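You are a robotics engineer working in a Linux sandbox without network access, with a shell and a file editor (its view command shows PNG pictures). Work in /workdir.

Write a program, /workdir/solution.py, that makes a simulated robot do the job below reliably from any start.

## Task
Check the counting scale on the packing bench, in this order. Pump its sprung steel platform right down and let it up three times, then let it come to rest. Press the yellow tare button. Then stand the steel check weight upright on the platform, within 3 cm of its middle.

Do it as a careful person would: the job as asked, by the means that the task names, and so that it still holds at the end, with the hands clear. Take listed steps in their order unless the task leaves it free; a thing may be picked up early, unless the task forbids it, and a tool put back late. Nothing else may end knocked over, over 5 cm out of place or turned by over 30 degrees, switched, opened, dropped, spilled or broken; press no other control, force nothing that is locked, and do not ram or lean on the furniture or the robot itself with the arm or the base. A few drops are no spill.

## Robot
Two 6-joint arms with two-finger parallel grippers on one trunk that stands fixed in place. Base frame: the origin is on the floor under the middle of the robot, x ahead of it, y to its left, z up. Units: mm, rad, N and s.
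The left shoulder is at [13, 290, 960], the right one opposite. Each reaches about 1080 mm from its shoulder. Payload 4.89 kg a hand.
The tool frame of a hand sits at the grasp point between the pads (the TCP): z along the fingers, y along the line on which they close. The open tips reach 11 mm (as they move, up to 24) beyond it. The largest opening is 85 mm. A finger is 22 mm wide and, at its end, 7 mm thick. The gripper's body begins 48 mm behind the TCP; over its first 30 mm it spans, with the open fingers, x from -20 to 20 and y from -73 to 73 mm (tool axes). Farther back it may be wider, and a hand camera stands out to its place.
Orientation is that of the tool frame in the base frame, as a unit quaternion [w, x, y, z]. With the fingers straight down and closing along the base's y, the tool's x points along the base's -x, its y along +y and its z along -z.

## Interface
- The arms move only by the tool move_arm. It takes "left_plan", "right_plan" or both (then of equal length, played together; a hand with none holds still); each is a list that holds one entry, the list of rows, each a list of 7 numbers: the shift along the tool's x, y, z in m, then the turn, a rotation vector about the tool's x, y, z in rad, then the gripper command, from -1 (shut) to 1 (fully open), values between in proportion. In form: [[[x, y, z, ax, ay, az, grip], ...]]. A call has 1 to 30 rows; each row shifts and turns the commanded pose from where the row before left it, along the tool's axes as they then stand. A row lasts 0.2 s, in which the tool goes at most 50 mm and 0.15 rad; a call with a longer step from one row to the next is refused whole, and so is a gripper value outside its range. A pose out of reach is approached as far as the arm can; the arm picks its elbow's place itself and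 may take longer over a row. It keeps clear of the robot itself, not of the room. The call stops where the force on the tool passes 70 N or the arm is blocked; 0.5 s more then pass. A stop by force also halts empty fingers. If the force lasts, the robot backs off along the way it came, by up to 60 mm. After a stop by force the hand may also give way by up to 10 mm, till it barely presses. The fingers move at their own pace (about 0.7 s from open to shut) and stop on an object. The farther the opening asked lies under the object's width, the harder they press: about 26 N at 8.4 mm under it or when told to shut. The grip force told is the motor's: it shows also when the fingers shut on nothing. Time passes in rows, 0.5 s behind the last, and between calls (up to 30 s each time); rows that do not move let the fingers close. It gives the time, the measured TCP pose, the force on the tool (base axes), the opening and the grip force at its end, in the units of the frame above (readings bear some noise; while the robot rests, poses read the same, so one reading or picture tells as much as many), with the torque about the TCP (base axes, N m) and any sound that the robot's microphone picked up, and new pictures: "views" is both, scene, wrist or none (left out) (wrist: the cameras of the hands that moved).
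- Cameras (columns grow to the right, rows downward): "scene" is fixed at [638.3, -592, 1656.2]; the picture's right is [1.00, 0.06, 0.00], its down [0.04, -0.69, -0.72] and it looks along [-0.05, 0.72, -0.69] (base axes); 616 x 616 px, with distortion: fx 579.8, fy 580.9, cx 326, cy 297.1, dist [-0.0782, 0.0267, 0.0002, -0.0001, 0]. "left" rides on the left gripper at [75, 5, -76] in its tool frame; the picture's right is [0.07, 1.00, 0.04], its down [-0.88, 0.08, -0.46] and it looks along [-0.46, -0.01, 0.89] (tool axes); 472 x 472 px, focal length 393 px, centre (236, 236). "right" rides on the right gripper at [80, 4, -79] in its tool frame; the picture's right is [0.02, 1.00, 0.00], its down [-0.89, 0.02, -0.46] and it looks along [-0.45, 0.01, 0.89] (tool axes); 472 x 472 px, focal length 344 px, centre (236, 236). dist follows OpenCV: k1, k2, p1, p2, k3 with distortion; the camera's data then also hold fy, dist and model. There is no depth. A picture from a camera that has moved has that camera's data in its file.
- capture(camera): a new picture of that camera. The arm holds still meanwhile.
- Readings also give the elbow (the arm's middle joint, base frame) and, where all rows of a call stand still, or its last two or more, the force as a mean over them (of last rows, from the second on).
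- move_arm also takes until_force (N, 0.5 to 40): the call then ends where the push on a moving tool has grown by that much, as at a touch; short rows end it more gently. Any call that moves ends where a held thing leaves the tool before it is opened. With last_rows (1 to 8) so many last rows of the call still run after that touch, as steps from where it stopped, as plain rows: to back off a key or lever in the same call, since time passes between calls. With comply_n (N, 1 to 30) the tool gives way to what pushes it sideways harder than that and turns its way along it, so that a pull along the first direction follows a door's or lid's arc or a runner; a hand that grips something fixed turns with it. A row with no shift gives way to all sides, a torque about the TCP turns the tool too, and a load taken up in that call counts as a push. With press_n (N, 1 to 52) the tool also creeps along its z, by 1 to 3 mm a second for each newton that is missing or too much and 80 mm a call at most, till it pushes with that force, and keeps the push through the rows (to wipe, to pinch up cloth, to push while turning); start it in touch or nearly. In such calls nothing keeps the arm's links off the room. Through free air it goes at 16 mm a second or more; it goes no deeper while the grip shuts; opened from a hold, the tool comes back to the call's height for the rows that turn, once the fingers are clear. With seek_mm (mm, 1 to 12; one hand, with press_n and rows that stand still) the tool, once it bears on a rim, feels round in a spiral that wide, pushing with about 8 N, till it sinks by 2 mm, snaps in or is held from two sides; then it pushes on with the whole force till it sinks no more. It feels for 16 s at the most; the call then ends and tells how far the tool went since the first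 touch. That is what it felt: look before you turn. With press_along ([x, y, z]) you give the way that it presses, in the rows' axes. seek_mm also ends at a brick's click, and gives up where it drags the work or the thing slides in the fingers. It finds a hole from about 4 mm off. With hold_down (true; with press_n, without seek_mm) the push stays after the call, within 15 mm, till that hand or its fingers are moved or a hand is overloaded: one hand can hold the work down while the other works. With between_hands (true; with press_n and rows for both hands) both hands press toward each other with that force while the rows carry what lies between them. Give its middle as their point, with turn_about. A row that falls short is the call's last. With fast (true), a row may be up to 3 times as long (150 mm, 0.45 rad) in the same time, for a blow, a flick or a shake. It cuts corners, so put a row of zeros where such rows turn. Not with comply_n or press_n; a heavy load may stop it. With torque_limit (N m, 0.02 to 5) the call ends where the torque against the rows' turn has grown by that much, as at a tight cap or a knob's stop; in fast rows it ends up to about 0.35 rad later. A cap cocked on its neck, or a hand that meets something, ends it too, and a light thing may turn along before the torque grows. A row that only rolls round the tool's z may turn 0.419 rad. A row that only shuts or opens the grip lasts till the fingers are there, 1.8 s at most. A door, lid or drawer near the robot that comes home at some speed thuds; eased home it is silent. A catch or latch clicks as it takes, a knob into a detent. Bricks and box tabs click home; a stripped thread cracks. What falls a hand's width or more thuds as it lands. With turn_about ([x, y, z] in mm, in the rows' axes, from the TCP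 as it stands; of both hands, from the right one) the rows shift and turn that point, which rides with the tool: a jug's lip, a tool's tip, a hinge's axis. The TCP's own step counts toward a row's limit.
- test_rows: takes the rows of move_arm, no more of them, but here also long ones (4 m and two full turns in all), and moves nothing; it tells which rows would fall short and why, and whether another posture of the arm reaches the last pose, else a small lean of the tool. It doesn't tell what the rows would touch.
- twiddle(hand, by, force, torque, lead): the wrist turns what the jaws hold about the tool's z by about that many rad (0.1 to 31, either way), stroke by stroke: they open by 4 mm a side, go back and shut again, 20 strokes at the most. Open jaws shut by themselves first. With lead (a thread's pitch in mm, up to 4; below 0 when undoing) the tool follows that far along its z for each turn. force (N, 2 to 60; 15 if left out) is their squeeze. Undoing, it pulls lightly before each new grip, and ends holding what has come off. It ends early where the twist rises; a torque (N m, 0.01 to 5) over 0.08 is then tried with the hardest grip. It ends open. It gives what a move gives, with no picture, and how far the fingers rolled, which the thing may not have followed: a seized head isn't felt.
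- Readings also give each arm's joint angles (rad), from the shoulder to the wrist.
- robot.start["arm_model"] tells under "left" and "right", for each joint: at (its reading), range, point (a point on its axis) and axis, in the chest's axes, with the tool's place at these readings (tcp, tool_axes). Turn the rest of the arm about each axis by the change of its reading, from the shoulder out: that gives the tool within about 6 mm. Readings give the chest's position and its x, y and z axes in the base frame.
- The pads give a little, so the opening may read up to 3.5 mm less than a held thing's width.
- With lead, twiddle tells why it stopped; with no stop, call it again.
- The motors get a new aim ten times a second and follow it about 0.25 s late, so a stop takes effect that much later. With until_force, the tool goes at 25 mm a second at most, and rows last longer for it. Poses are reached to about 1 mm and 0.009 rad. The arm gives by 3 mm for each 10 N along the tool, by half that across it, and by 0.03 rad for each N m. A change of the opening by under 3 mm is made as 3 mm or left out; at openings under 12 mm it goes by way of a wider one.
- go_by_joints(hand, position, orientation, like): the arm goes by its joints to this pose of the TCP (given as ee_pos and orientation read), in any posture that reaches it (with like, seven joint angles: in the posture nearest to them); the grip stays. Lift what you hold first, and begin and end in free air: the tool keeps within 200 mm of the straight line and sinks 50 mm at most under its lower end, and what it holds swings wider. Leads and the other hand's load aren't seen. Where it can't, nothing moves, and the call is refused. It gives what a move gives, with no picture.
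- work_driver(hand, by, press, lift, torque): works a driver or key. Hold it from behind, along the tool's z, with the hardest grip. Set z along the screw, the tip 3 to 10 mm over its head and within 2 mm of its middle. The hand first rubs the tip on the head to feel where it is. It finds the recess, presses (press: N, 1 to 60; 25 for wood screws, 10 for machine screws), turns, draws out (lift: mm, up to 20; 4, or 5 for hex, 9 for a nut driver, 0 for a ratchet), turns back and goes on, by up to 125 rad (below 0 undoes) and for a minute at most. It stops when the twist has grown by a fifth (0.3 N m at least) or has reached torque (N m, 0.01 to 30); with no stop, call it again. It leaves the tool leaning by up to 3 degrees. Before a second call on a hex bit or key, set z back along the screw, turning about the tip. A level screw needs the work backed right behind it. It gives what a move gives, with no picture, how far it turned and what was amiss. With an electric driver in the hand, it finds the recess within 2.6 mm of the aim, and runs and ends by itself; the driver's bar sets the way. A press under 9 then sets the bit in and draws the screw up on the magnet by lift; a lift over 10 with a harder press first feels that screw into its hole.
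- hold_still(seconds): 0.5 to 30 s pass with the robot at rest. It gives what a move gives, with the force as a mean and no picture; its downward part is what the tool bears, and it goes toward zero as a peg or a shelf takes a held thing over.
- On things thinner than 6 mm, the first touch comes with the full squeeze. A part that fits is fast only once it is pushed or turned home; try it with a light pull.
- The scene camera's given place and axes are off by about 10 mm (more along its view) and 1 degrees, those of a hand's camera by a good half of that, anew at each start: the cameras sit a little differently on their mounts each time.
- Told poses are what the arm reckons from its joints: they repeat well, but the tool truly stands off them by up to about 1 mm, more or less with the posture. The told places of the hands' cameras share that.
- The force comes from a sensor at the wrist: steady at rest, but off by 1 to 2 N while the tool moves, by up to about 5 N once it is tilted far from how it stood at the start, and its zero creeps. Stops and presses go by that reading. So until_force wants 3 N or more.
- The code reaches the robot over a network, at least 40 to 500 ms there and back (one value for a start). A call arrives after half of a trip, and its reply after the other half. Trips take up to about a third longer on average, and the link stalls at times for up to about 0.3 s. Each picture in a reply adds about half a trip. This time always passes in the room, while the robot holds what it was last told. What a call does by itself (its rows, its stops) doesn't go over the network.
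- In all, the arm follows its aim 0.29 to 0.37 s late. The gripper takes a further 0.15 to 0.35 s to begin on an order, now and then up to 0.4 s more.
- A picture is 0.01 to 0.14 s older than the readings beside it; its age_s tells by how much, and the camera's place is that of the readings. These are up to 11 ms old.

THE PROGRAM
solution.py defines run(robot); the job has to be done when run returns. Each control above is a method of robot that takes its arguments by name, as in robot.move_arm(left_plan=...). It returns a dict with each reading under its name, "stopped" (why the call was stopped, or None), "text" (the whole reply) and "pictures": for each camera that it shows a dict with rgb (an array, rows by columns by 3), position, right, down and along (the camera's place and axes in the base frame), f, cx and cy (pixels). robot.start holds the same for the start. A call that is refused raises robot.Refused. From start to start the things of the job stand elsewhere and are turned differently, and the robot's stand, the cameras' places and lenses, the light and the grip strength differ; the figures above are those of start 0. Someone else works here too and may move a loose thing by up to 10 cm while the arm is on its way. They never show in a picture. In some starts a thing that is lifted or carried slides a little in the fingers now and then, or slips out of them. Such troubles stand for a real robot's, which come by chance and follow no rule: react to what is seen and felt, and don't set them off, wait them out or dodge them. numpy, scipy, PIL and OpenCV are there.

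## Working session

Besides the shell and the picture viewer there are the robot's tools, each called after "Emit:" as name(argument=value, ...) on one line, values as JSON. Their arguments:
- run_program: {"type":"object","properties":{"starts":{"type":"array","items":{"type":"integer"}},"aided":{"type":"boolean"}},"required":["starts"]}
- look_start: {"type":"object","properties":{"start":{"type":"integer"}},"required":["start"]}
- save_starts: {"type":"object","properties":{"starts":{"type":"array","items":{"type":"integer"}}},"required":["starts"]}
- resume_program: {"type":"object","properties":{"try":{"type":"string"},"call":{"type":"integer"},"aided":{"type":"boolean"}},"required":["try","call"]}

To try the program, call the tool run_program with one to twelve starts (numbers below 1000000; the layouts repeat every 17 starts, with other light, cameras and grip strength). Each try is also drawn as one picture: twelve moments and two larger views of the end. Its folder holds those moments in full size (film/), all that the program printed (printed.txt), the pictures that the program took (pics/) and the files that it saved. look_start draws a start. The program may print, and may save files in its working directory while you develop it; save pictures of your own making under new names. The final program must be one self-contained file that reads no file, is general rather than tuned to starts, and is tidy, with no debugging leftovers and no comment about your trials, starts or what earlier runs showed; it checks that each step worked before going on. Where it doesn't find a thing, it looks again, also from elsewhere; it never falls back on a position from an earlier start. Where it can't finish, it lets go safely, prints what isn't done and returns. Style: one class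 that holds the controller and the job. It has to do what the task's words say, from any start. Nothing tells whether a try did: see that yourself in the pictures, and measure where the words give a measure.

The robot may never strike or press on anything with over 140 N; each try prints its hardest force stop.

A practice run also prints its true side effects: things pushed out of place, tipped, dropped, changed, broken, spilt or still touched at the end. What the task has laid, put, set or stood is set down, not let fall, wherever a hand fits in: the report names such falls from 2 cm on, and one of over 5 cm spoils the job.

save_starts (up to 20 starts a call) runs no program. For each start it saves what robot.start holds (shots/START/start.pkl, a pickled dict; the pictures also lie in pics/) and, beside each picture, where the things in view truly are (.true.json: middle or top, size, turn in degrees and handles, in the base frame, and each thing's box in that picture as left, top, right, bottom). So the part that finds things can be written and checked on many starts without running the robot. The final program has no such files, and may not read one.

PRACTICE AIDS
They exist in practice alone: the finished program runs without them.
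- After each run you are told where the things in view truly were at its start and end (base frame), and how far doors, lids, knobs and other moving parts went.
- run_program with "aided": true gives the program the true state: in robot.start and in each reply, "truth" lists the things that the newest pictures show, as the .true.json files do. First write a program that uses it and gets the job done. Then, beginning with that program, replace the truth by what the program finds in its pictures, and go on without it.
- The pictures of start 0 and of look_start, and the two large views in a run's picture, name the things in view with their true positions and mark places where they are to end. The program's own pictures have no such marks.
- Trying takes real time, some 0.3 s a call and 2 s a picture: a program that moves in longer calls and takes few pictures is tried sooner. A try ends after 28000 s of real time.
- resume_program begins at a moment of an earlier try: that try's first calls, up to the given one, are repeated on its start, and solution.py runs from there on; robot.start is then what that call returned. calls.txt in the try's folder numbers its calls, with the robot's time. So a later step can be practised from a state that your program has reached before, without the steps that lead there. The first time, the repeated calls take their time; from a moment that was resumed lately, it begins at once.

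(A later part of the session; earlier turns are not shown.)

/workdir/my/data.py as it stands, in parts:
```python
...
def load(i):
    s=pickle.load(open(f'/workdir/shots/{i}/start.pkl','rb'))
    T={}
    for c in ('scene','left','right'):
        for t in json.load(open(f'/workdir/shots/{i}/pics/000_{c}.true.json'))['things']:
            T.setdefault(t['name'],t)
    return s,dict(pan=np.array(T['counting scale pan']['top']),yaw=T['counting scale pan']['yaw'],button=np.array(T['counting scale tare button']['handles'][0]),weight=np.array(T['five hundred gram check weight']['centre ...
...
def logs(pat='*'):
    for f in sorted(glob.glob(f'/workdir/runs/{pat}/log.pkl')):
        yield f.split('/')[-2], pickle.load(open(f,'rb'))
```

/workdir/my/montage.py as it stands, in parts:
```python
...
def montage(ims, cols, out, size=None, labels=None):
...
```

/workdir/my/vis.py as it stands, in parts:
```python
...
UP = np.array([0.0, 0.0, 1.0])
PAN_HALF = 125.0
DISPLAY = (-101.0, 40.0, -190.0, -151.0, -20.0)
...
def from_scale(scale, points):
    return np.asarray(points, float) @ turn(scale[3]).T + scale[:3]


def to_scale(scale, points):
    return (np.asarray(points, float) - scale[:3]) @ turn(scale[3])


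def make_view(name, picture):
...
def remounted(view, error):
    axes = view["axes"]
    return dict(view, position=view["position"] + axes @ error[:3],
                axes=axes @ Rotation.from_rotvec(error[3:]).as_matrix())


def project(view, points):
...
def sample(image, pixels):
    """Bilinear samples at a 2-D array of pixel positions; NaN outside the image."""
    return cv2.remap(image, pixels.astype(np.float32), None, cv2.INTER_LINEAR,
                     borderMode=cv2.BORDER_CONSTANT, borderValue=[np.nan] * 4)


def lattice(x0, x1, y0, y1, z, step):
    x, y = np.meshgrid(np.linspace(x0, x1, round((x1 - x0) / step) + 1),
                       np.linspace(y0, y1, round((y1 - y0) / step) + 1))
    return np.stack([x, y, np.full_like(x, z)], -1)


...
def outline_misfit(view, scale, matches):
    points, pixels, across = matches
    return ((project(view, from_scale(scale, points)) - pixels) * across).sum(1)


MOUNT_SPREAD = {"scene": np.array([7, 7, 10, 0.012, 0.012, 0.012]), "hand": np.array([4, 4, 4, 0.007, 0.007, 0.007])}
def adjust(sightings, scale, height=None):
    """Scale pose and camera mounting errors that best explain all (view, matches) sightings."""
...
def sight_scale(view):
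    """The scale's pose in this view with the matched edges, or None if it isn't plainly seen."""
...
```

```bash
cd /workdir; cat > my/t_dims.py <<'E'
import sys,time; sys.path.insert(0,'/workdir/my')
import data, vis; from vis import *
np.set_printoptions(suppress=True,precision=2,linewidth=200)
S=[]
for n,log in data.logs('008*'):
    s,t=data.load(int(n.split('start')[1])); sg=[]
    for e in log:
        if e['tag'] in ('A','C'):
            v=make_view('right',e['pic']); r=sight_scale(v)
            if r is None: print(n,e['tag'],'fail',v['score'],v.get('inl')); continue
            sg.append((v,r[1])); sc=r[0]
    pose,err=adjust(sg,sc); pose2,err2=adjust(sg,sc,t['pan'][2])
    print(n,[ (round(v['score'],2),v['inl']) for v,_ in sg],pose[:3]-t['pan'],pose2[:3]-t['pan'],round((np.degrees(pose2[3])-t['yaw']+180)%360-180,2),err2['right']*[1,1,1,57,57,57],'rms',[np.median(np.abs(outline_misfit(remounted(v,err2['right']),pose2,m))).round(2) for v,m in sg])
    S.append((sg,t,pose2,err2['right']))
def res(x):
    d=x[:8]; r=[]
    for k,(sg,t,p,e) in enumerate(S):
        y=x[8+10*k:18+10*k]
        for v,(P,U,N) in sg:
            P=P.copy(); pan=P[:,2]==0
            P[pan,:2]*=1+d[:2]/125
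            D=vis.DISPLAY
            for j,(ax,val) in enumerate(((0,D[0]),(0,D[1]),(1,D[2]),(1,D[3]))): P[~pan&(np.abs(P[:,ax]-val)<1e-6),ax]+=d[2+j]
            P[~pan,2]+=d[6]
            m=outline_misfit(remounted(dict(v,centre=v['centre']+d[7]),y[4:]),y[:4],(P,U,N)); r.append(0.5*np.sign(m)*np.sqrt(np.log1p((m/.7)**2)))
        r.append((y[:3]-t['pan'])/0.6); r.append(y[4:]/MOUNT_SPREAD['hand'])
    return np.concatenate(r)
x=least_squares(res,np.concatenate([np.zeros(8)]+[np.r_[p,e] for _,_,p,e in S]),x_scale='jac',max_nfev=30).x
print('pan',vis.PAN_HALF+x[:2],'display',np.array(vis.DISPLAY)+x[2:7],'centre',x[7])
E
python3 my/t_dims.py
python3 - <<'E'
import sys; sys.path.insert(0,'/workdir/my')
from data import *; from montage import montage
# draw a trial model of the sealer into scene pictures
import vis
boxes=[(435,685,-170,130,0,26),(510,610,-115,-45,120,145),(505,615,-130,100,290,410),(515,605,20,120,26,410)]
ims=[]
for i in (9,6,13,2):
    s,t=load(i); v=vis.make_view('scene',s['pictures']['scene']); sc,m=vis.sight_scale(v)
    truth=np.r_[t['pan'],np.radians(t['yaw'])]
    from scipy.optimize import least_squares
    w=[x for x in json.load(open(f'/workdir/shots/{i}/pics/000_scene.true.json'))['things'] if 'weight' in x['name']][0]
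    e=least_squares(lambda e:np.r_[.3*vis.outline_misfit(vis.remounted(v,e),truth,m),e/vis.MOUNT_SPREAD['scene']],np.zeros(6),x_scale='jac',loss='soft_l1').x
    v=vis.remounted(v,e); im=np.ascontiguousarray(s['pictures']['scene']['rgb'][...,::-1])
    for b in boxes:
        C=np.array([[b[a],b[2+c],b[4+d]-80] for a in (0,1) for c in (0,1) for d in (0,1)])
        U=vis.project(v,vis.from_scale(truth,C)).astype(int)
        for a in range(8):
            for k in (1,2,4):
                if not a&k: cv2.line(im,tuple(map(int,U[a])),tuple(map(int,U[a|k])),(0,0,255),1)
    ims.append(im)
montage(ims,2,'/workdir/my/m0.png')
E
```

```text
008_start1 [(np.float64(0.9), np.int64(99)), (np.float64(0.92), np.int64(104))] [-0.68  0.23  0.12] [-0.63  0.28  0.  ] 0.92 [-4.24  3.19  0.57  0.21 -0.58 -0.01] rms [np.float64(0.31), np.float64(0.29)]
008_start10 [(np.float64(0.91), np.int64(102)), (np.float64(0.86), np.int64(95))] [ 2.07  1.38 -3.9 ] [ 0.01 -0.69 -0.03] -0.0 [ 6.2   5.04 -3.94 -0.22  0.24 -0.23] rms [np.float64(0.53), np.float64(0.3)]
008_start14 [(np.float64(0.87), np.int64(105)), (np.float64(0.87), np.int64(104))] [ 0.46  0.34 -3.09] [-0.86 -1.   -0.02] -0.09 [ 5.98  2.64 -3.77 -0.07 -0.12 -0.1 ] rms [np.float64(0.36), np.float64(0.36)]
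008_start2 [(np.float64(0.86), np.int64(95)), (np.float64(0.9), np.int64(97))] [ 3.29  2.24 -5.97] [ 0.46 -0.1  -0.05] -0.55 [ 2.86 -0.08 -7.   -0.36  0.23 -0.22] rms [np.float64(0.29), np.float64(0.25)]
008_start5 [(np.float64(0.81), np.int64(105)), (np.float64(0.92), np.int64(104))] [-0.81  0.43  0.99] [-0.37  0.86  0.01] 0.52 [ 1.46  1.24  1.39 -0.26 -0.5  -0.3 ] rms [np.float64(0.35), np.float64(0.24)]
008_start7 [(np.float64(0.84), np.int64(104)), (np.float64(0.91), np.int64(100))] [  4.76   3.73 -10.01] [ 0.26 -0.39 -0.08] 0.16 [  5.47  -2.53 -12.44   0.46   0.31  -0.27] rms [np.float64(0.35), np.float64(0.38)]
008_start8 [(np.float64(0.83), np.int64(105)), (np.float64(0.91), np.int64(104))] [ 1.72  2.58 -5.61] [-1.    0.49 -0.04] 0.07 [ 2.62  4.16 -5.85  0.18  0.05 -0.14] rms [np.float64(0.25), np.float64(0.36)]
008_start9 [(np.float64(0.79), np.int64(101)), (np.float64(0.87), np.int64(103))] [ 3.98  0.34 -7.81] [-0.78  0.08 -0.06] 0.31 [-0.2   5.79 -8.27  0.22  0.3  -0.02] rms [np.float64(0.3), np.float64(0.31)]
pan [123.   122.77] display [ -99.78   40.47 -190.24 -149.55  -20.81] centre 0.16123624427634933
```

View /workdir/my/m0.png

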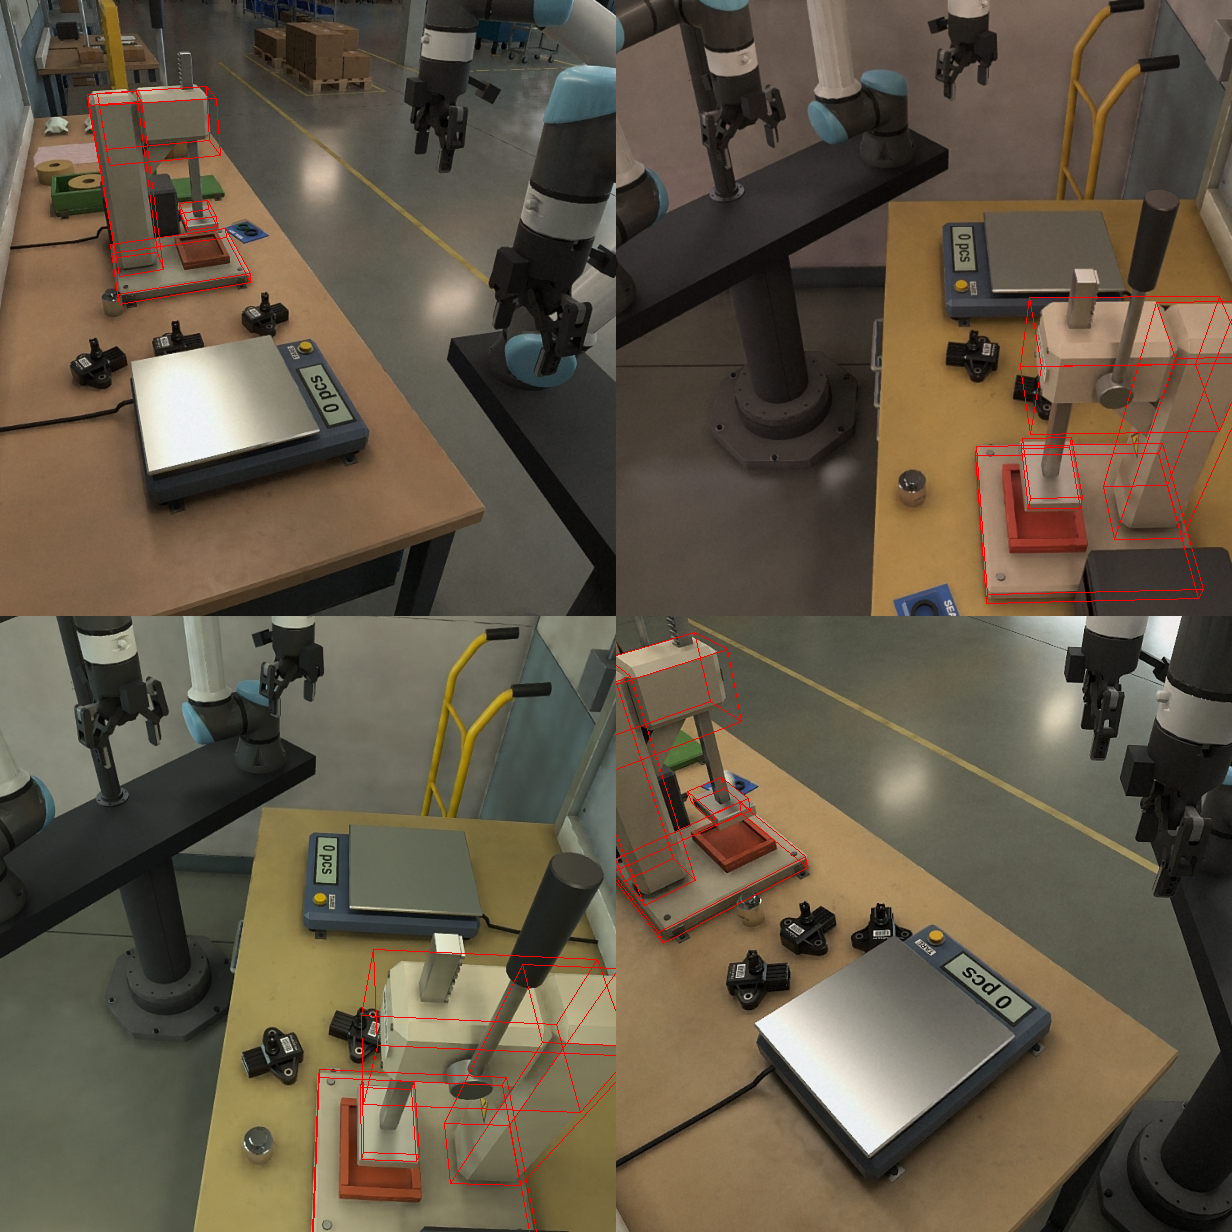

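```bash
cd /workdir; sed -i 's/^PAN_HALF = 125.0/PAN_HALF = 123.0/; s/^DISPLAY = .*/DISPLAY = (-100.0, 40.0, -190.0, -150.0, -21.0)/' my/vis.py
cat > my/prep.py <<'E'
import sys,os,pickle; sys.path.insert(0,'/workdir/my')
import data; from vis import *
def prepared(pat):
    for n,log in data.logs(pat):
        i=int(n.split('start')[1]); s,t=data.load(i)
        V={}
        for e in log:
            v=make_view(e['cam'],e['pic']); v['rgb']=e['pic']['rgb']; v['truth']=e['truth']; v['tool']=e['tool']; V.setdefault(e['tag'],v)
        V['scene0']=make_view('scene',s['pictures']['scene']); V['scene0']['rgb']=s['pictures']['scene']['rgb']
        f=f'/workdir/runs/{n}/cal.pkl'
        if not os.path.exists(f):
            sg=[]
            for k in ('scene0','A','C'):
                r=sight_scale(V[k]); sg.append((V[k],r[1]))
            pickle.dump(adjust(sg,r[0],t['pan'][2]),open(f,'wb'))
        pose,err=pickle.load(open(f,'rb'))
        yield n,t,pose,{k:remounted(v,err[v['camera']]) for k,v in V.items()}
E
python3 - <<'E'
import sys; sys.path.insert(0,'/workdir/my')
from prep import *; from montage import montage
np.set_printoptions(suppress=True,precision=2,linewidth=200)
ims=[]
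for n,t,pose,V in prepared('008*'):
    def med(views,P): 
        return np.nanmedian(np.vstack([sample(v['image'],project(v,from_scale(pose,P))).reshape(-1,3) for v in views]),0)
    ring=np.vstack([lattice(-150,150,-280,-250,-80,10).reshape(-1,3),lattice(-220,-170,-200,100,-80,10).reshape(-1,3),lattice(170,220,-200,100,-80,10).reshape(-1,3)])[None]
    for views in ([V['A'],V['C']],[V['scene0']]):
        b=med(views,ring); g=med(views,lattice(-100,100,-100,100,0,10))
        pv=[V['survey1']] if len(views)==2 else views
        pr=med(pv,lattice(450,480,-150,-30,-54,5)); far=med(pv,lattice(400,600,-290,-220,-80,5))
        d=b[1:]-g[1:]; f=lambda c: np.array([(c[1:]-g[1:])@d,np.cross(np.r_[d,0],np.r_[c[1:]-g[1:],0])[2]])/(d@d)
        print(n,views[0]['camera'],'bench',b,'grey',g,'press',pr,f(pr),'far',far,f(far))
E
```

```text
008_start1 right bench [4.91 0.43 0.2 ] grey [4.91 0.1  0.01] press [5.21 0.26 0.11] [0.48 0.02] far [5.15 0.37 0.19] [0.86 0.04]
008_start1 scene bench [4.9  0.44 0.14] grey [ 4.87  0.14 -0.05] press [5.17 0.23 0.04] [0.34 0.07] far [5.07 0.38 0.13] [0.84 0.06]
008_start10 right bench [4.73 0.49 0.17] grey [ 4.69  0.1  -0.04] press [4.82 0.3  0.05] [ 0.5  -0.03] far [4.99 0.47 0.15] [ 0.94 -0.01]
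008_start10 scene bench [4.66 0.36 0.14] grey [ 4.58  0.06 -0.05] press [nan nan nan] [nan nan] far [nan nan nan] [nan nan]
008_start14 right bench [4.65 0.61 0.26] grey [4.6  0.15 0.07] press [4.87 0.24 0.13] [0.22 0.05] far [4.86 0.55 0.24] [0.86 0.02]
008_start14 scene bench [4.74 0.47 0.13] grey [ 4.63  0.13 -0.01] press [4.95 0.13 0.03] [0.05 0.09] far [4.95 0.42 0.13] [0.88 0.03]
008_start2 right bench [4.67 0.47 0.15] grey [ 4.63  0.09 -0.03] press [4.75 0.28 0.05] [ 0.48 -0.03] far [4.87 0.43 0.13] [ 0.9  -0.01]
008_start2 scene bench [4.74 0.41 0.18] grey [5.02 0.08 0.03] press [4.88 0.24 0.08] [ 0.47 -0.04] far [4.97 0.44 0.18] [ 1.1  -0.04]
008_start5 right bench [4.9  0.34 0.21] grey [ 4.65 -0.04 -0.02] press [5.05 0.14 0.05] [ 0.43 -0.08] far [5.2  0.29 0.19] [0.89 0.02]
008_start5 scene bench [4.96 0.42 0.27] grey [4.7  0.07 0.08] press [5.06 0.19 0.12] [ 0.31 -0.05] far [5.18 0.37 0.26] [0.86 0.04]
008_start7 right bench [4.74 0.55 0.23] grey [4.6  0.07 0.03] press [4.83 0.3  0.15] [0.49 0.04] far [4.79 0.5  0.22] [0.91 0.01]
008_start7 scene bench [4.8  0.56 0.11] grey [ 4.58  0.17 -0.07] press [4.99 0.32 0.02] [0.42 0.05] far [4.98 0.54 0.1 ] [0.96 0.  ]
008_start8 right bench [5.05 0.33 0.09] grey [ 4.77  0.05 -0.03] press [5.08 0.15 0.01] [ 0.37 -0.02] far [5.24 0.28 0.09] [0.84 0.06]
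008_start8 scene bench [4.86 0.33 0.17] grey [4.63 0.09 0.05] press [4.93 0.13 0.08] [0.17 0.02] far [5.11 0.27 0.16] [0.8  0.09]
008_start9 right bench [4.67 0.42 0.25] grey [ 4.69  0.02 -0.02] press [4.86 0.21 0.06] [ 0.42 -0.06] far [5.02 0.4  0.22] [ 0.92 -0.02]
008_start9 scene bench [4.76 0.36 0.22] grey [5.43 0.1  0.02] press [4.8  0.2  0.06] [ 0.31 -0.08] far [4.93 0.4  0.22] [ 1.09 -0.06]<stdin>:7: RuntimeWarning: All-NaN slice encountered
numpy/lib/_nanfunctions_impl.py:1216: RuntimeWarning: All-NaN slice encountered
  return fnb._ureduce(a, func=_nanmedian, keepdims=keepdims,
```

```bash
cd /workdir; python3 - <<'E'
import sys; sys.path.insert(0,'/workdir/my')
import data; from vis import *; from montage import montage
ims=[]
for i in (0,7,16,2,9,10,17,28):
    s,t=data.load(i); v=make_view('scene',s['pictures']['scene']); sc,m=sight_scale(v)
    truth=np.r_[t['pan'],np.radians(t['yaw'])]
    e=least_squares(lambda e:np.r_[.3*outline_misfit(remounted(v,e),truth,m),e/MOUNT_SPREAD['scene']],np.zeros(6),x_scale='jac',loss='soft_l1').x
    v=remounted(v,e); h='right' if i in (0,7,16,10,28) else 'left'
    w,x,y,z=s[h+'_orientation']; R=Rotation.from_quat([x,y,z,w]).as_matrix(); p=np.array(s[h+'_ee_pos'])
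    # rectify on the tool's x-z plane
    X,Z=np.meshgrid(np.arange(-110,110,.5),np.arange(-200,40,.5))
    P=p+np.stack([X,0*X,Z],-1)@R.T
    im=np.nan_to_num(sample(s['pictures']['scene']['rgb'][...,::-1].astype(np.float32),project(v,P)))
    im=(255*(im/255)**0.55).astype(np.uint8)
    for a in range(-100,110,50): cv2.line(im,((a+110)*2,0),((a+110)*2,500),(0,0,255) if a==0 else (0,200,255),1)
    for a in range(-200,40,50): cv2.line(im,(0,(a+200)*2),(500,(a+200)*2),(0,0,255) if a==0 else (0,200,255),1)
    ims.append(im); print(i,(R.T@(v['position']-p)).round())
montage(ims,4,'/workdir/my/m0.png')
E
```

```text
0 [-274. -442. -366.]
7 [-358. -581. -397.]
16 [ -83. -829. -557.]
2 [-214.  497. -382.]
9 [-377.  424. -382.]
10 [-365. -135. -494.]
17 [ -16.  531. -274.]
28 [-197. -525. -346.]
```

View /workdir/my/m0.png

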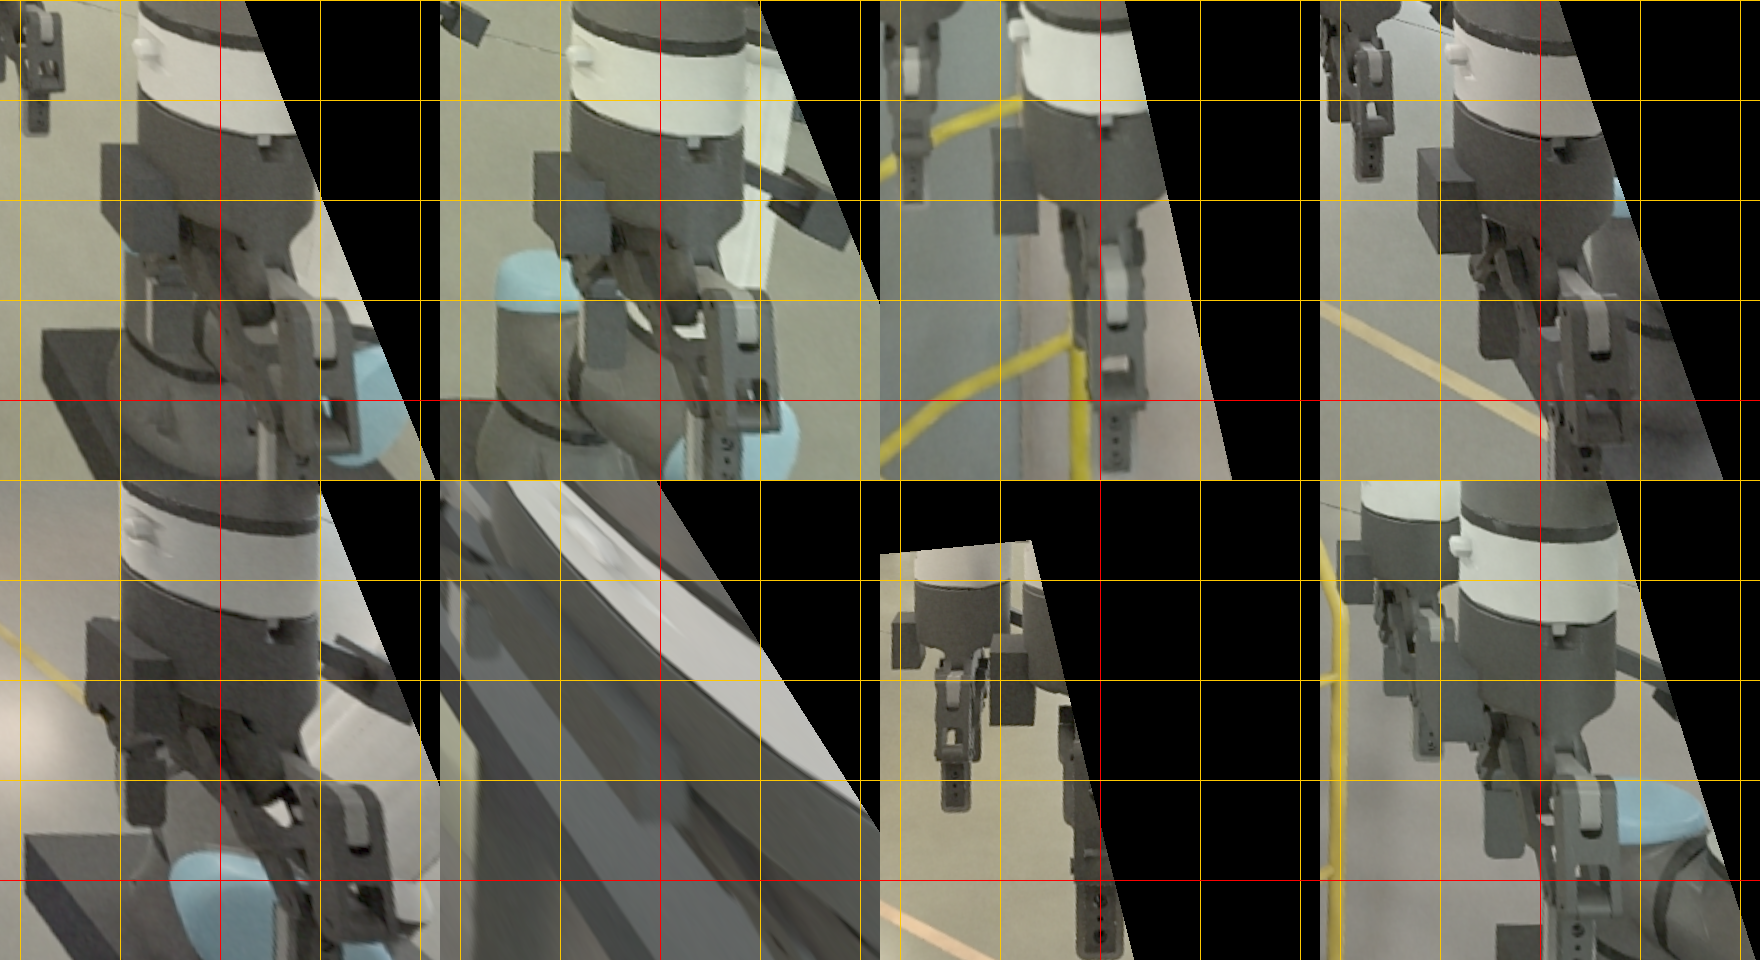

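```bash
cd /workdir; cat >> my/vis.py <<'E'


# ---------------------------------------------------------------- weight
BENCH = -80.0
RIM = (20.3, 42.0)
KNOB = (12.0, 52.0)


def tones(views, scale):
    """Colour of the bench round the scale and of the grey platform, as these views show them."""
    around = np.vstack([lattice(*patch, BENCH, 10).reshape(-1, 3) for patch in
                        ((-150, 150, -280, -250), (-220, -170, -200, 100), (170, 220, -200, 100))])
    pan = lattice(-100, 100, -100, 100, 0, 10).reshape(-1, 3)
    return [np.nanmedian(np.hstack([sample(view["image"], project(view, from_scale(scale, points[None])))
                                    for view in views])[0], axis=0) for points in (around, pan)]


def bench_likeness(colours, bench, grey):
    """Chroma along the way from grey (0) to the bench's colour (1), and its distance off that way."""
    axis = bench[1:] - grey[1:]
    chroma = (colours[..., 1:] - grey[1:]) / (axis @ axis)
    return chroma @ axis, np.abs(chroma @ [-axis[1], axis[0]])


def is_bench(colours, bench, grey):
    along, off = bench_likeness(colours, bench, grey)
    return (0.67 < along) & (along < 1.6) & (off < 0.25) & (colours[..., 0] > bench[0] - 1.0)


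def ring_kernel(radius, width, step):
    half = int((radius + 2.5 * width) / step) + 1
    x, y = np.meshgrid(*[np.arange(-half, half + 1) * step] * 2)
    weight = np.exp(-0.5 * ((np.hypot(x, y) - radius) / width) ** 2)
    return (weight / weight.sum()).astype(np.float32), np.arctan2(y, x).astype(np.float32)


def circle_response(colours, radius, step, blur):
    """For each cell of a top view, how fully the edges about it follow a circle: up to 1."""
    colours = np.nan_to_num(colours * np.float32([1, 2, 2]), nan=0.0)
    colours = cv2.GaussianBlur(colours, (0, 0), max(0.3, blur / step / 2))
    dx, dy = (cv2.Sobel(colours, -1, *order, scale=blur / step / 8) for order in ((1, 0), (0, 1)))
    xx, yy, xy = (cv2.GaussianBlur(product.sum(2), (0, 0), max(0.3, 0.6 * blur / step))
                  for product in (dx * dx, dy * dy, dx * dy))
    energy = xx + yy + 0.02 ** 2
    weight, angle = ring_kernel(radius, max(0.7, 0.6 * blur), step)
    return (cv2.filter2D((xx - yy) / energy, -1, weight * np.cos(2 * angle))
            + cv2.filter2D(2 * xy / energy, -1, weight * np.sin(2 * angle)))


def weight_response(view, scale, area, floor, step):
    grid = lattice(*area, floor, step)
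    centre = from_scale(scale, grid.mean((0, 1)))
    blur = max(step, np.linalg.norm(centre - view["position"]) / view["focal"][0])
    out = []
    for radius, height in (RIM, KNOB):
        colours = sample(view["image"], project(view, from_scale(scale, grid + height * UP)))
        out.append(circle_response(colours, radius, step, blur))
    return grid, out[0], out[1]
E
cat > my/t_w.py <<'E'
import sys; sys.path.insert(0,'/workdir/my')
from prep import *; from montage import montage
import time
np.set_printoptions(suppress=True,precision=1,linewidth=200)
def report(v,pose,w,area,floor,step):
    grid,rim,knob=weight_response(v,pose,area,floor,step); sc=0.6*rim+0.4*knob
    d=np.linalg.norm(grid[...,:2]-to_scale(pose,w)[:2],axis=2) if w is not None else np.full(sc.shape,99.)
    near=d<(20 if v['camera']=='scene' else 8); o=''
    if near.any():
        k=np.unravel_index(np.where(near,sc,-1).argmax(),sc.shape); o=f"true {sc[k]:.2f}({rim[k]:.2f},{knob[k]:.2f}) e{d[k]:.1f}"
    k=np.unravel_index(np.where(d>25,sc,-1).argmax(),sc.shape)
    return o+f" false {sc[k]:.2f}({rim[k]:.2f},{knob[k]:.2f})@{grid[k][0]:.0f},{grid[k][1]:.0f}"
if __name__=='__main__':
  for n,t,pose,V in prepared(sys.argv[1]):
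    for tag in ('scene0','survey0','survey1','survey2','hover110','hover55','hover3','placed'):
        v=V[tag]; w=[np.array(x['centre']) for x in v.get('truth',[]) if 'weight' in x['name']]; w=w[0] if w else (t['weight'] if tag=='scene0' else None)
        if tag[:2] in('ho','pl'):
            c=to_scale(pose,v['tool'][0]); area=(c[0]-120,c[0]+120,c[1]-120,c[1]+120); step=0.5
        else: area=(-280,800,-360,300); step=1.5
        print(n,tag,report(v,pose,w,area,-2 if tag=='placed' else BENCH,step))
E
python3 my/t_w.py '008*' | cut -c10-
```

```text
1 scene0 true 0.80(0.96,0.57) e2.0 false 0.69(0.62,0.79)@76,-174
1 survey0 true 0.00(0.00,0.00) e7.4 false 0.58(0.57,0.59)@338,-240
1 survey1 true 0.66(0.86,0.37) e2.5 false 0.76(0.69,0.86)@701,-198
1 survey2 true 0.00(0.00,-0.00) e7.9 false 0.83(0.79,0.89)@728,-198
1 hover110 true 0.80(0.91,0.65) e0.6 false 0.30(0.43,0.10)@446,-267
1 hover55 true 0.78(0.90,0.59) e0.2 false 0.28(0.33,0.21)@478,-272
1 hover3 true 0.58(0.59,0.57) e0.8 false 0.24(0.26,0.22)@545,-188
1 placed true 0.82(0.84,0.79) e1.9 false 0.29(0.42,0.10)@-88,-31
10 scene0 true 0.76(0.91,0.53) e1.2 false 0.73(0.60,0.94)@83,-177
10 survey0 true 0.45(0.53,0.32) e3.4 false 0.76(0.65,0.92)@83,-174
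10 survey1 true 0.00(0.00,0.00) e6.0 false 0.73(0.64,0.85)@728,-196
10 survey2 true 0.00(0.00,0.00) e8.0 false 0.84(0.85,0.81)@780,-226
10 hover110 true 0.83(0.92,0.70) e1.0 false 0.68(0.50,0.94)@90,-178
10 hover55 true 0.85(0.91,0.75) e1.1 false 0.61(0.41,0.91)@89,-177
10 hover3 true 0.86(0.90,0.79) e1.1 false 0.58(0.38,0.89)@88,-175
10 placed true 0.32(0.40,0.20) e4.4 false 0.30(0.24,0.39)@93,-30
14 scene0 true 0.85(0.92,0.75) e9.4 false 0.90(0.89,0.92)@767,-279
14 survey0 true 0.00(0.00,0.00) e7.1 false 0.78(0.68,0.92)@83,-174
14 survey1 true 0.87(0.96,0.73) e0.6 false 0.54(0.57,0.49)@366,-99
14 survey2 true 0.88(0.96,0.75) e3.0 false 0.83(0.74,0.97)@754,-267
14 hover110 true 0.85(0.94,0.71) e0.5 false 0.69(0.60,0.82)@746,-254
14 hover55 true 0.86(0.93,0.75) e0.6 false 0.32(0.35,0.29)@607,-159
14 hover3 true 0.67(0.63,0.71) e0.4 false 0.26(0.34,0.14)@660,-170
14 placed true 0.90(0.91,0.88) e1.0 false 0.30(0.23,0.39)@-92,-44
2 scene0 true 0.64(0.77,0.45) e2.2 false 0.70(0.66,0.76)@101,-192
2 survey0 true 0.80(0.90,0.65) e1.4 false 0.51(0.51,0.51)@172,-182
2 survey1 true 0.00(0.00,-0.00) e7.8 false 0.70(0.61,0.84)@744,-213
2 survey2 true 0.00(0.00,0.00) e7.9 false 0.82(0.74,0.95)@773,-213
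2 hover110 true 0.90(0.95,0.82) e1.7 false 0.32(0.39,0.20)@301,10
2 hover55 true 0.86(0.93,0.75) e1.0 false 0.21(0.33,0.04)@446,-38
2 hover3 true 0.48(0.52,0.42) e1.1 false 0.26(0.31,0.20)@408,88
2 placed true 0.84(0.87,0.79) e1.1 false 0.28(0.37,0.16)@-85,-11
5 scene0 true 0.77(0.96,0.49) e3.6 false 0.91(0.90,0.93)@750,-207
5 survey0 true 0.00(0.00,0.00) e2.1 false 0.75(0.64,0.92)@84,-176
5 survey1 true 0.78(0.89,0.61) e1.3 false 0.74(0.65,0.87)@706,-210
5 survey2 true 0.81(0.90,0.68) e4.1 false 0.85(0.79,0.93)@736,-210
5 hover110 true 0.83(0.94,0.68) e0.8 false 0.58(0.47,0.75)@724,-211
5 hover55 true 0.84(0.93,0.71) e0.8 false 0.57(0.47,0.73)@717,-214
5 hover3 true 0.83(0.91,0.72) e1.1 false 0.26(0.22,0.32)@701,-224
5 placed true 0.90(0.90,0.89) e1.4 false 0.31(0.34,0.25)@-71,-70
7 scene0 true 0.72(0.80,0.60) e6.7 false 0.67(0.63,0.74)@77,-168
7 survey0 true 0.00(0.00,0.00) e6.9 false 0.76(0.63,0.95)@84,-176
7 survey1 true 0.68(0.76,0.57) e2.7 false 0.72(0.67,0.80)@718,-202
7 survey2 true 0.14(0.13,0.15) e3.6 false 0.85(0.84,0.87)@743,-201
7 hover110 true 0.78(0.87,0.65) e1.0 false 0.25(0.16,0.40)@604,-411
7 hover55 true 0.75(0.86,0.58) e0.4 false 0.23(0.23,0.23)@537,-215
7 hover3 true 0.75(0.86,0.59) e0.1 false 0.36(0.50,0.15)@591,-338
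7 placed true 0.86(0.89,0.82) e0.2 false 0.23(0.25,0.22)@42,119
8 scene0 true 0.85(0.94,0.72) e5.3 false 0.78(0.72,0.87)@78,-177
8 survey0 true 0.00(0.00,-0.00) e7.3 false 0.56(0.42,0.78)@88,-176
8 survey1 true 0.83(0.92,0.70) e1.5 false 0.52(0.54,0.47)@683,-243
8 survey2 true 0.10(0.16,0.00) e7.7 false 0.56(0.53,0.60)@746,-244
8 hover110 true 0.85(0.93,0.73) e1.2 false 0.25(0.25,0.25)@611,-287
8 hover55 true 0.86(0.92,0.78) e1.4 false 0.29(0.33,0.24)@602,-102
8 hover3 true 0.88(0.91,0.83) e1.1 false 0.30(0.27,0.35)@619,-155
8 placed true 0.90(0.91,0.87) e0.7 false 0.31(0.39,0.20)@-96,-18
9 scene0 true 0.54(0.66,0.36) e8.6 false 0.64(0.57,0.75)@-60,-172
9 survey0 true 0.00(0.00,0.00) e7.5 false 0.56(0.56,0.57)@232,-168
9 survey1 true 0.00(0.00,0.00) e7.4 false 0.61(0.58,0.66)@650,-243
9 survey2 true 0.00(0.00,0.00) e4.4 false 0.57(0.63,0.50)@677,-243
9 hover110 true 0.84(0.90,0.76) e0.2 false 0.25(0.19,0.34)@319,147
9 hover55 true 0.84(0.89,0.75) e0.5 false 0.24(0.26,0.21)@466,119
9 hover3 true 0.86(0.86,0.85) e0.6 false 0.23(0.27,0.16)@485,198
9 placed true 0.91(0.92,0.91) e0.9 false 0.25(0.29,0.18)@120,116
```

```bash
cd /workdir; cat > my/t_w2.py <<'E'
import sys; sys.path.insert(0,'/workdir/my')
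from prep import *; from montage import montage
np.set_printoptions(suppress=True,precision=2,linewidth=200)
L=[]
for n,t,pose,V in prepared('008*'):
    if n.endswith('10'):
        im=[np.nan_to_num(sample(V[k]['rgb'][...,::-1].astype(np.float32),project(V[k],from_scale(pose,lattice(40,190,-150,-280,z,.4)[:0] if 0 else lattice(40,190,-280,-150,z,.4)[::-1])))).astype(np.uint8) for k,z in (('hover110',-45),('hover110',-72),('A',-45),('A',-72))]
        for i in im:
            for x in (130,): cv2.line(i,(int((x-40)/.4),0),(int((x-40)/.4),400),(0,0,255),1)
            for y in (-210,): cv2.line(i,(0,int((-150-y)/.4)),(400,int((-150-y)/.4)),(0,0,255),1)
        montage(im,4,'/workdir/my/m0.png'); continue
    for tag in ('survey0','survey1','survey2','hover110','hover55','hover3'):
        v=V[tag]; w=[np.array(x['centre']) for x in v['truth'] if 'weight' in x['name']]
        if w:
            u=project(v,w[0])
            if (u>40).all() and (u<400).all(): L.append((v,pose,to_scale(pose,w[0])))
print(len(L))
for radii,heights in (((19.5,20,20.5,21),(39,41,43,45,47)),((11,11.5,12,12.5,13),(47,49,51,53,55))):
    for h in heights:
        row=[]
        for r in radii:
            sc=[];er=[]
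            for v,pose,w in L:
                g=lattice(w[0]-35,w[0]+35,w[1]-35,w[1]+35,BENCH+h,.5); blur=max(.5,np.linalg.norm(from_scale(pose,w)-v['position'])/v['focal'][0])
                c=circle_response(sample(v['image'],project(v,from_scale(pose,g))),r,.5,blur); sc.append(c.max()); er.append(np.linalg.norm(g.reshape(-1,3)[c.argmax()][:2]-w[:2]))
            row.append(f'{np.mean(sc):.2f}/{np.mean(er):.1f}')
        print(h,radii,row)
E
python3 my/t_w2.py
```

```text
28
39 (19.5, 20, 20.5, 21) ['0.79/1.3', '0.86/1.0', '0.89/1.0', '0.89/1.0']
41 (19.5, 20, 20.5, 21) ['0.84/1.0', '0.88/0.9', '0.89/0.9', '0.87/0.8']
43 (19.5, 20, 20.5, 21) ['0.87/1.0', '0.89/1.0', '0.88/1.0', '0.83/1.0']
45 (19.5, 20, 20.5, 21) ['0.88/1.3', '0.88/1.4', '0.85/1.3', '0.78/1.4']
47 (19.5, 20, 20.5, 21) ['0.88/1.6', '0.86/1.7', '0.81/1.7', '0.74/1.9']
47 (11, 11.5, 12, 12.5, 13) ['0.60/2.5', '0.67/2.3', '0.70/2.4', '0.70/2.4', '0.70/2.0']
49 (11, 11.5, 12, 12.5, 13) ['0.62/1.9', '0.68/1.9', '0.70/2.0', '0.70/1.9', '0.69/1.7']
51 (11, 11.5, 12, 12.5, 13) ['0.65/1.5', '0.69/1.5', '0.70/1.7', '0.70/1.5', '0.67/1.5']
53 (11, 11.5, 12, 12.5, 13) ['0.67/1.2', '0.70/1.3', '0.70/1.5', '0.69/1.3', '0.65/1.6']
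55 (11, 11.5, 12, 12.5, 13) ['0.68/1.4', '0.70/1.4', '0.70/1.4', '0.68/1.5', '0.63/2.2']
```

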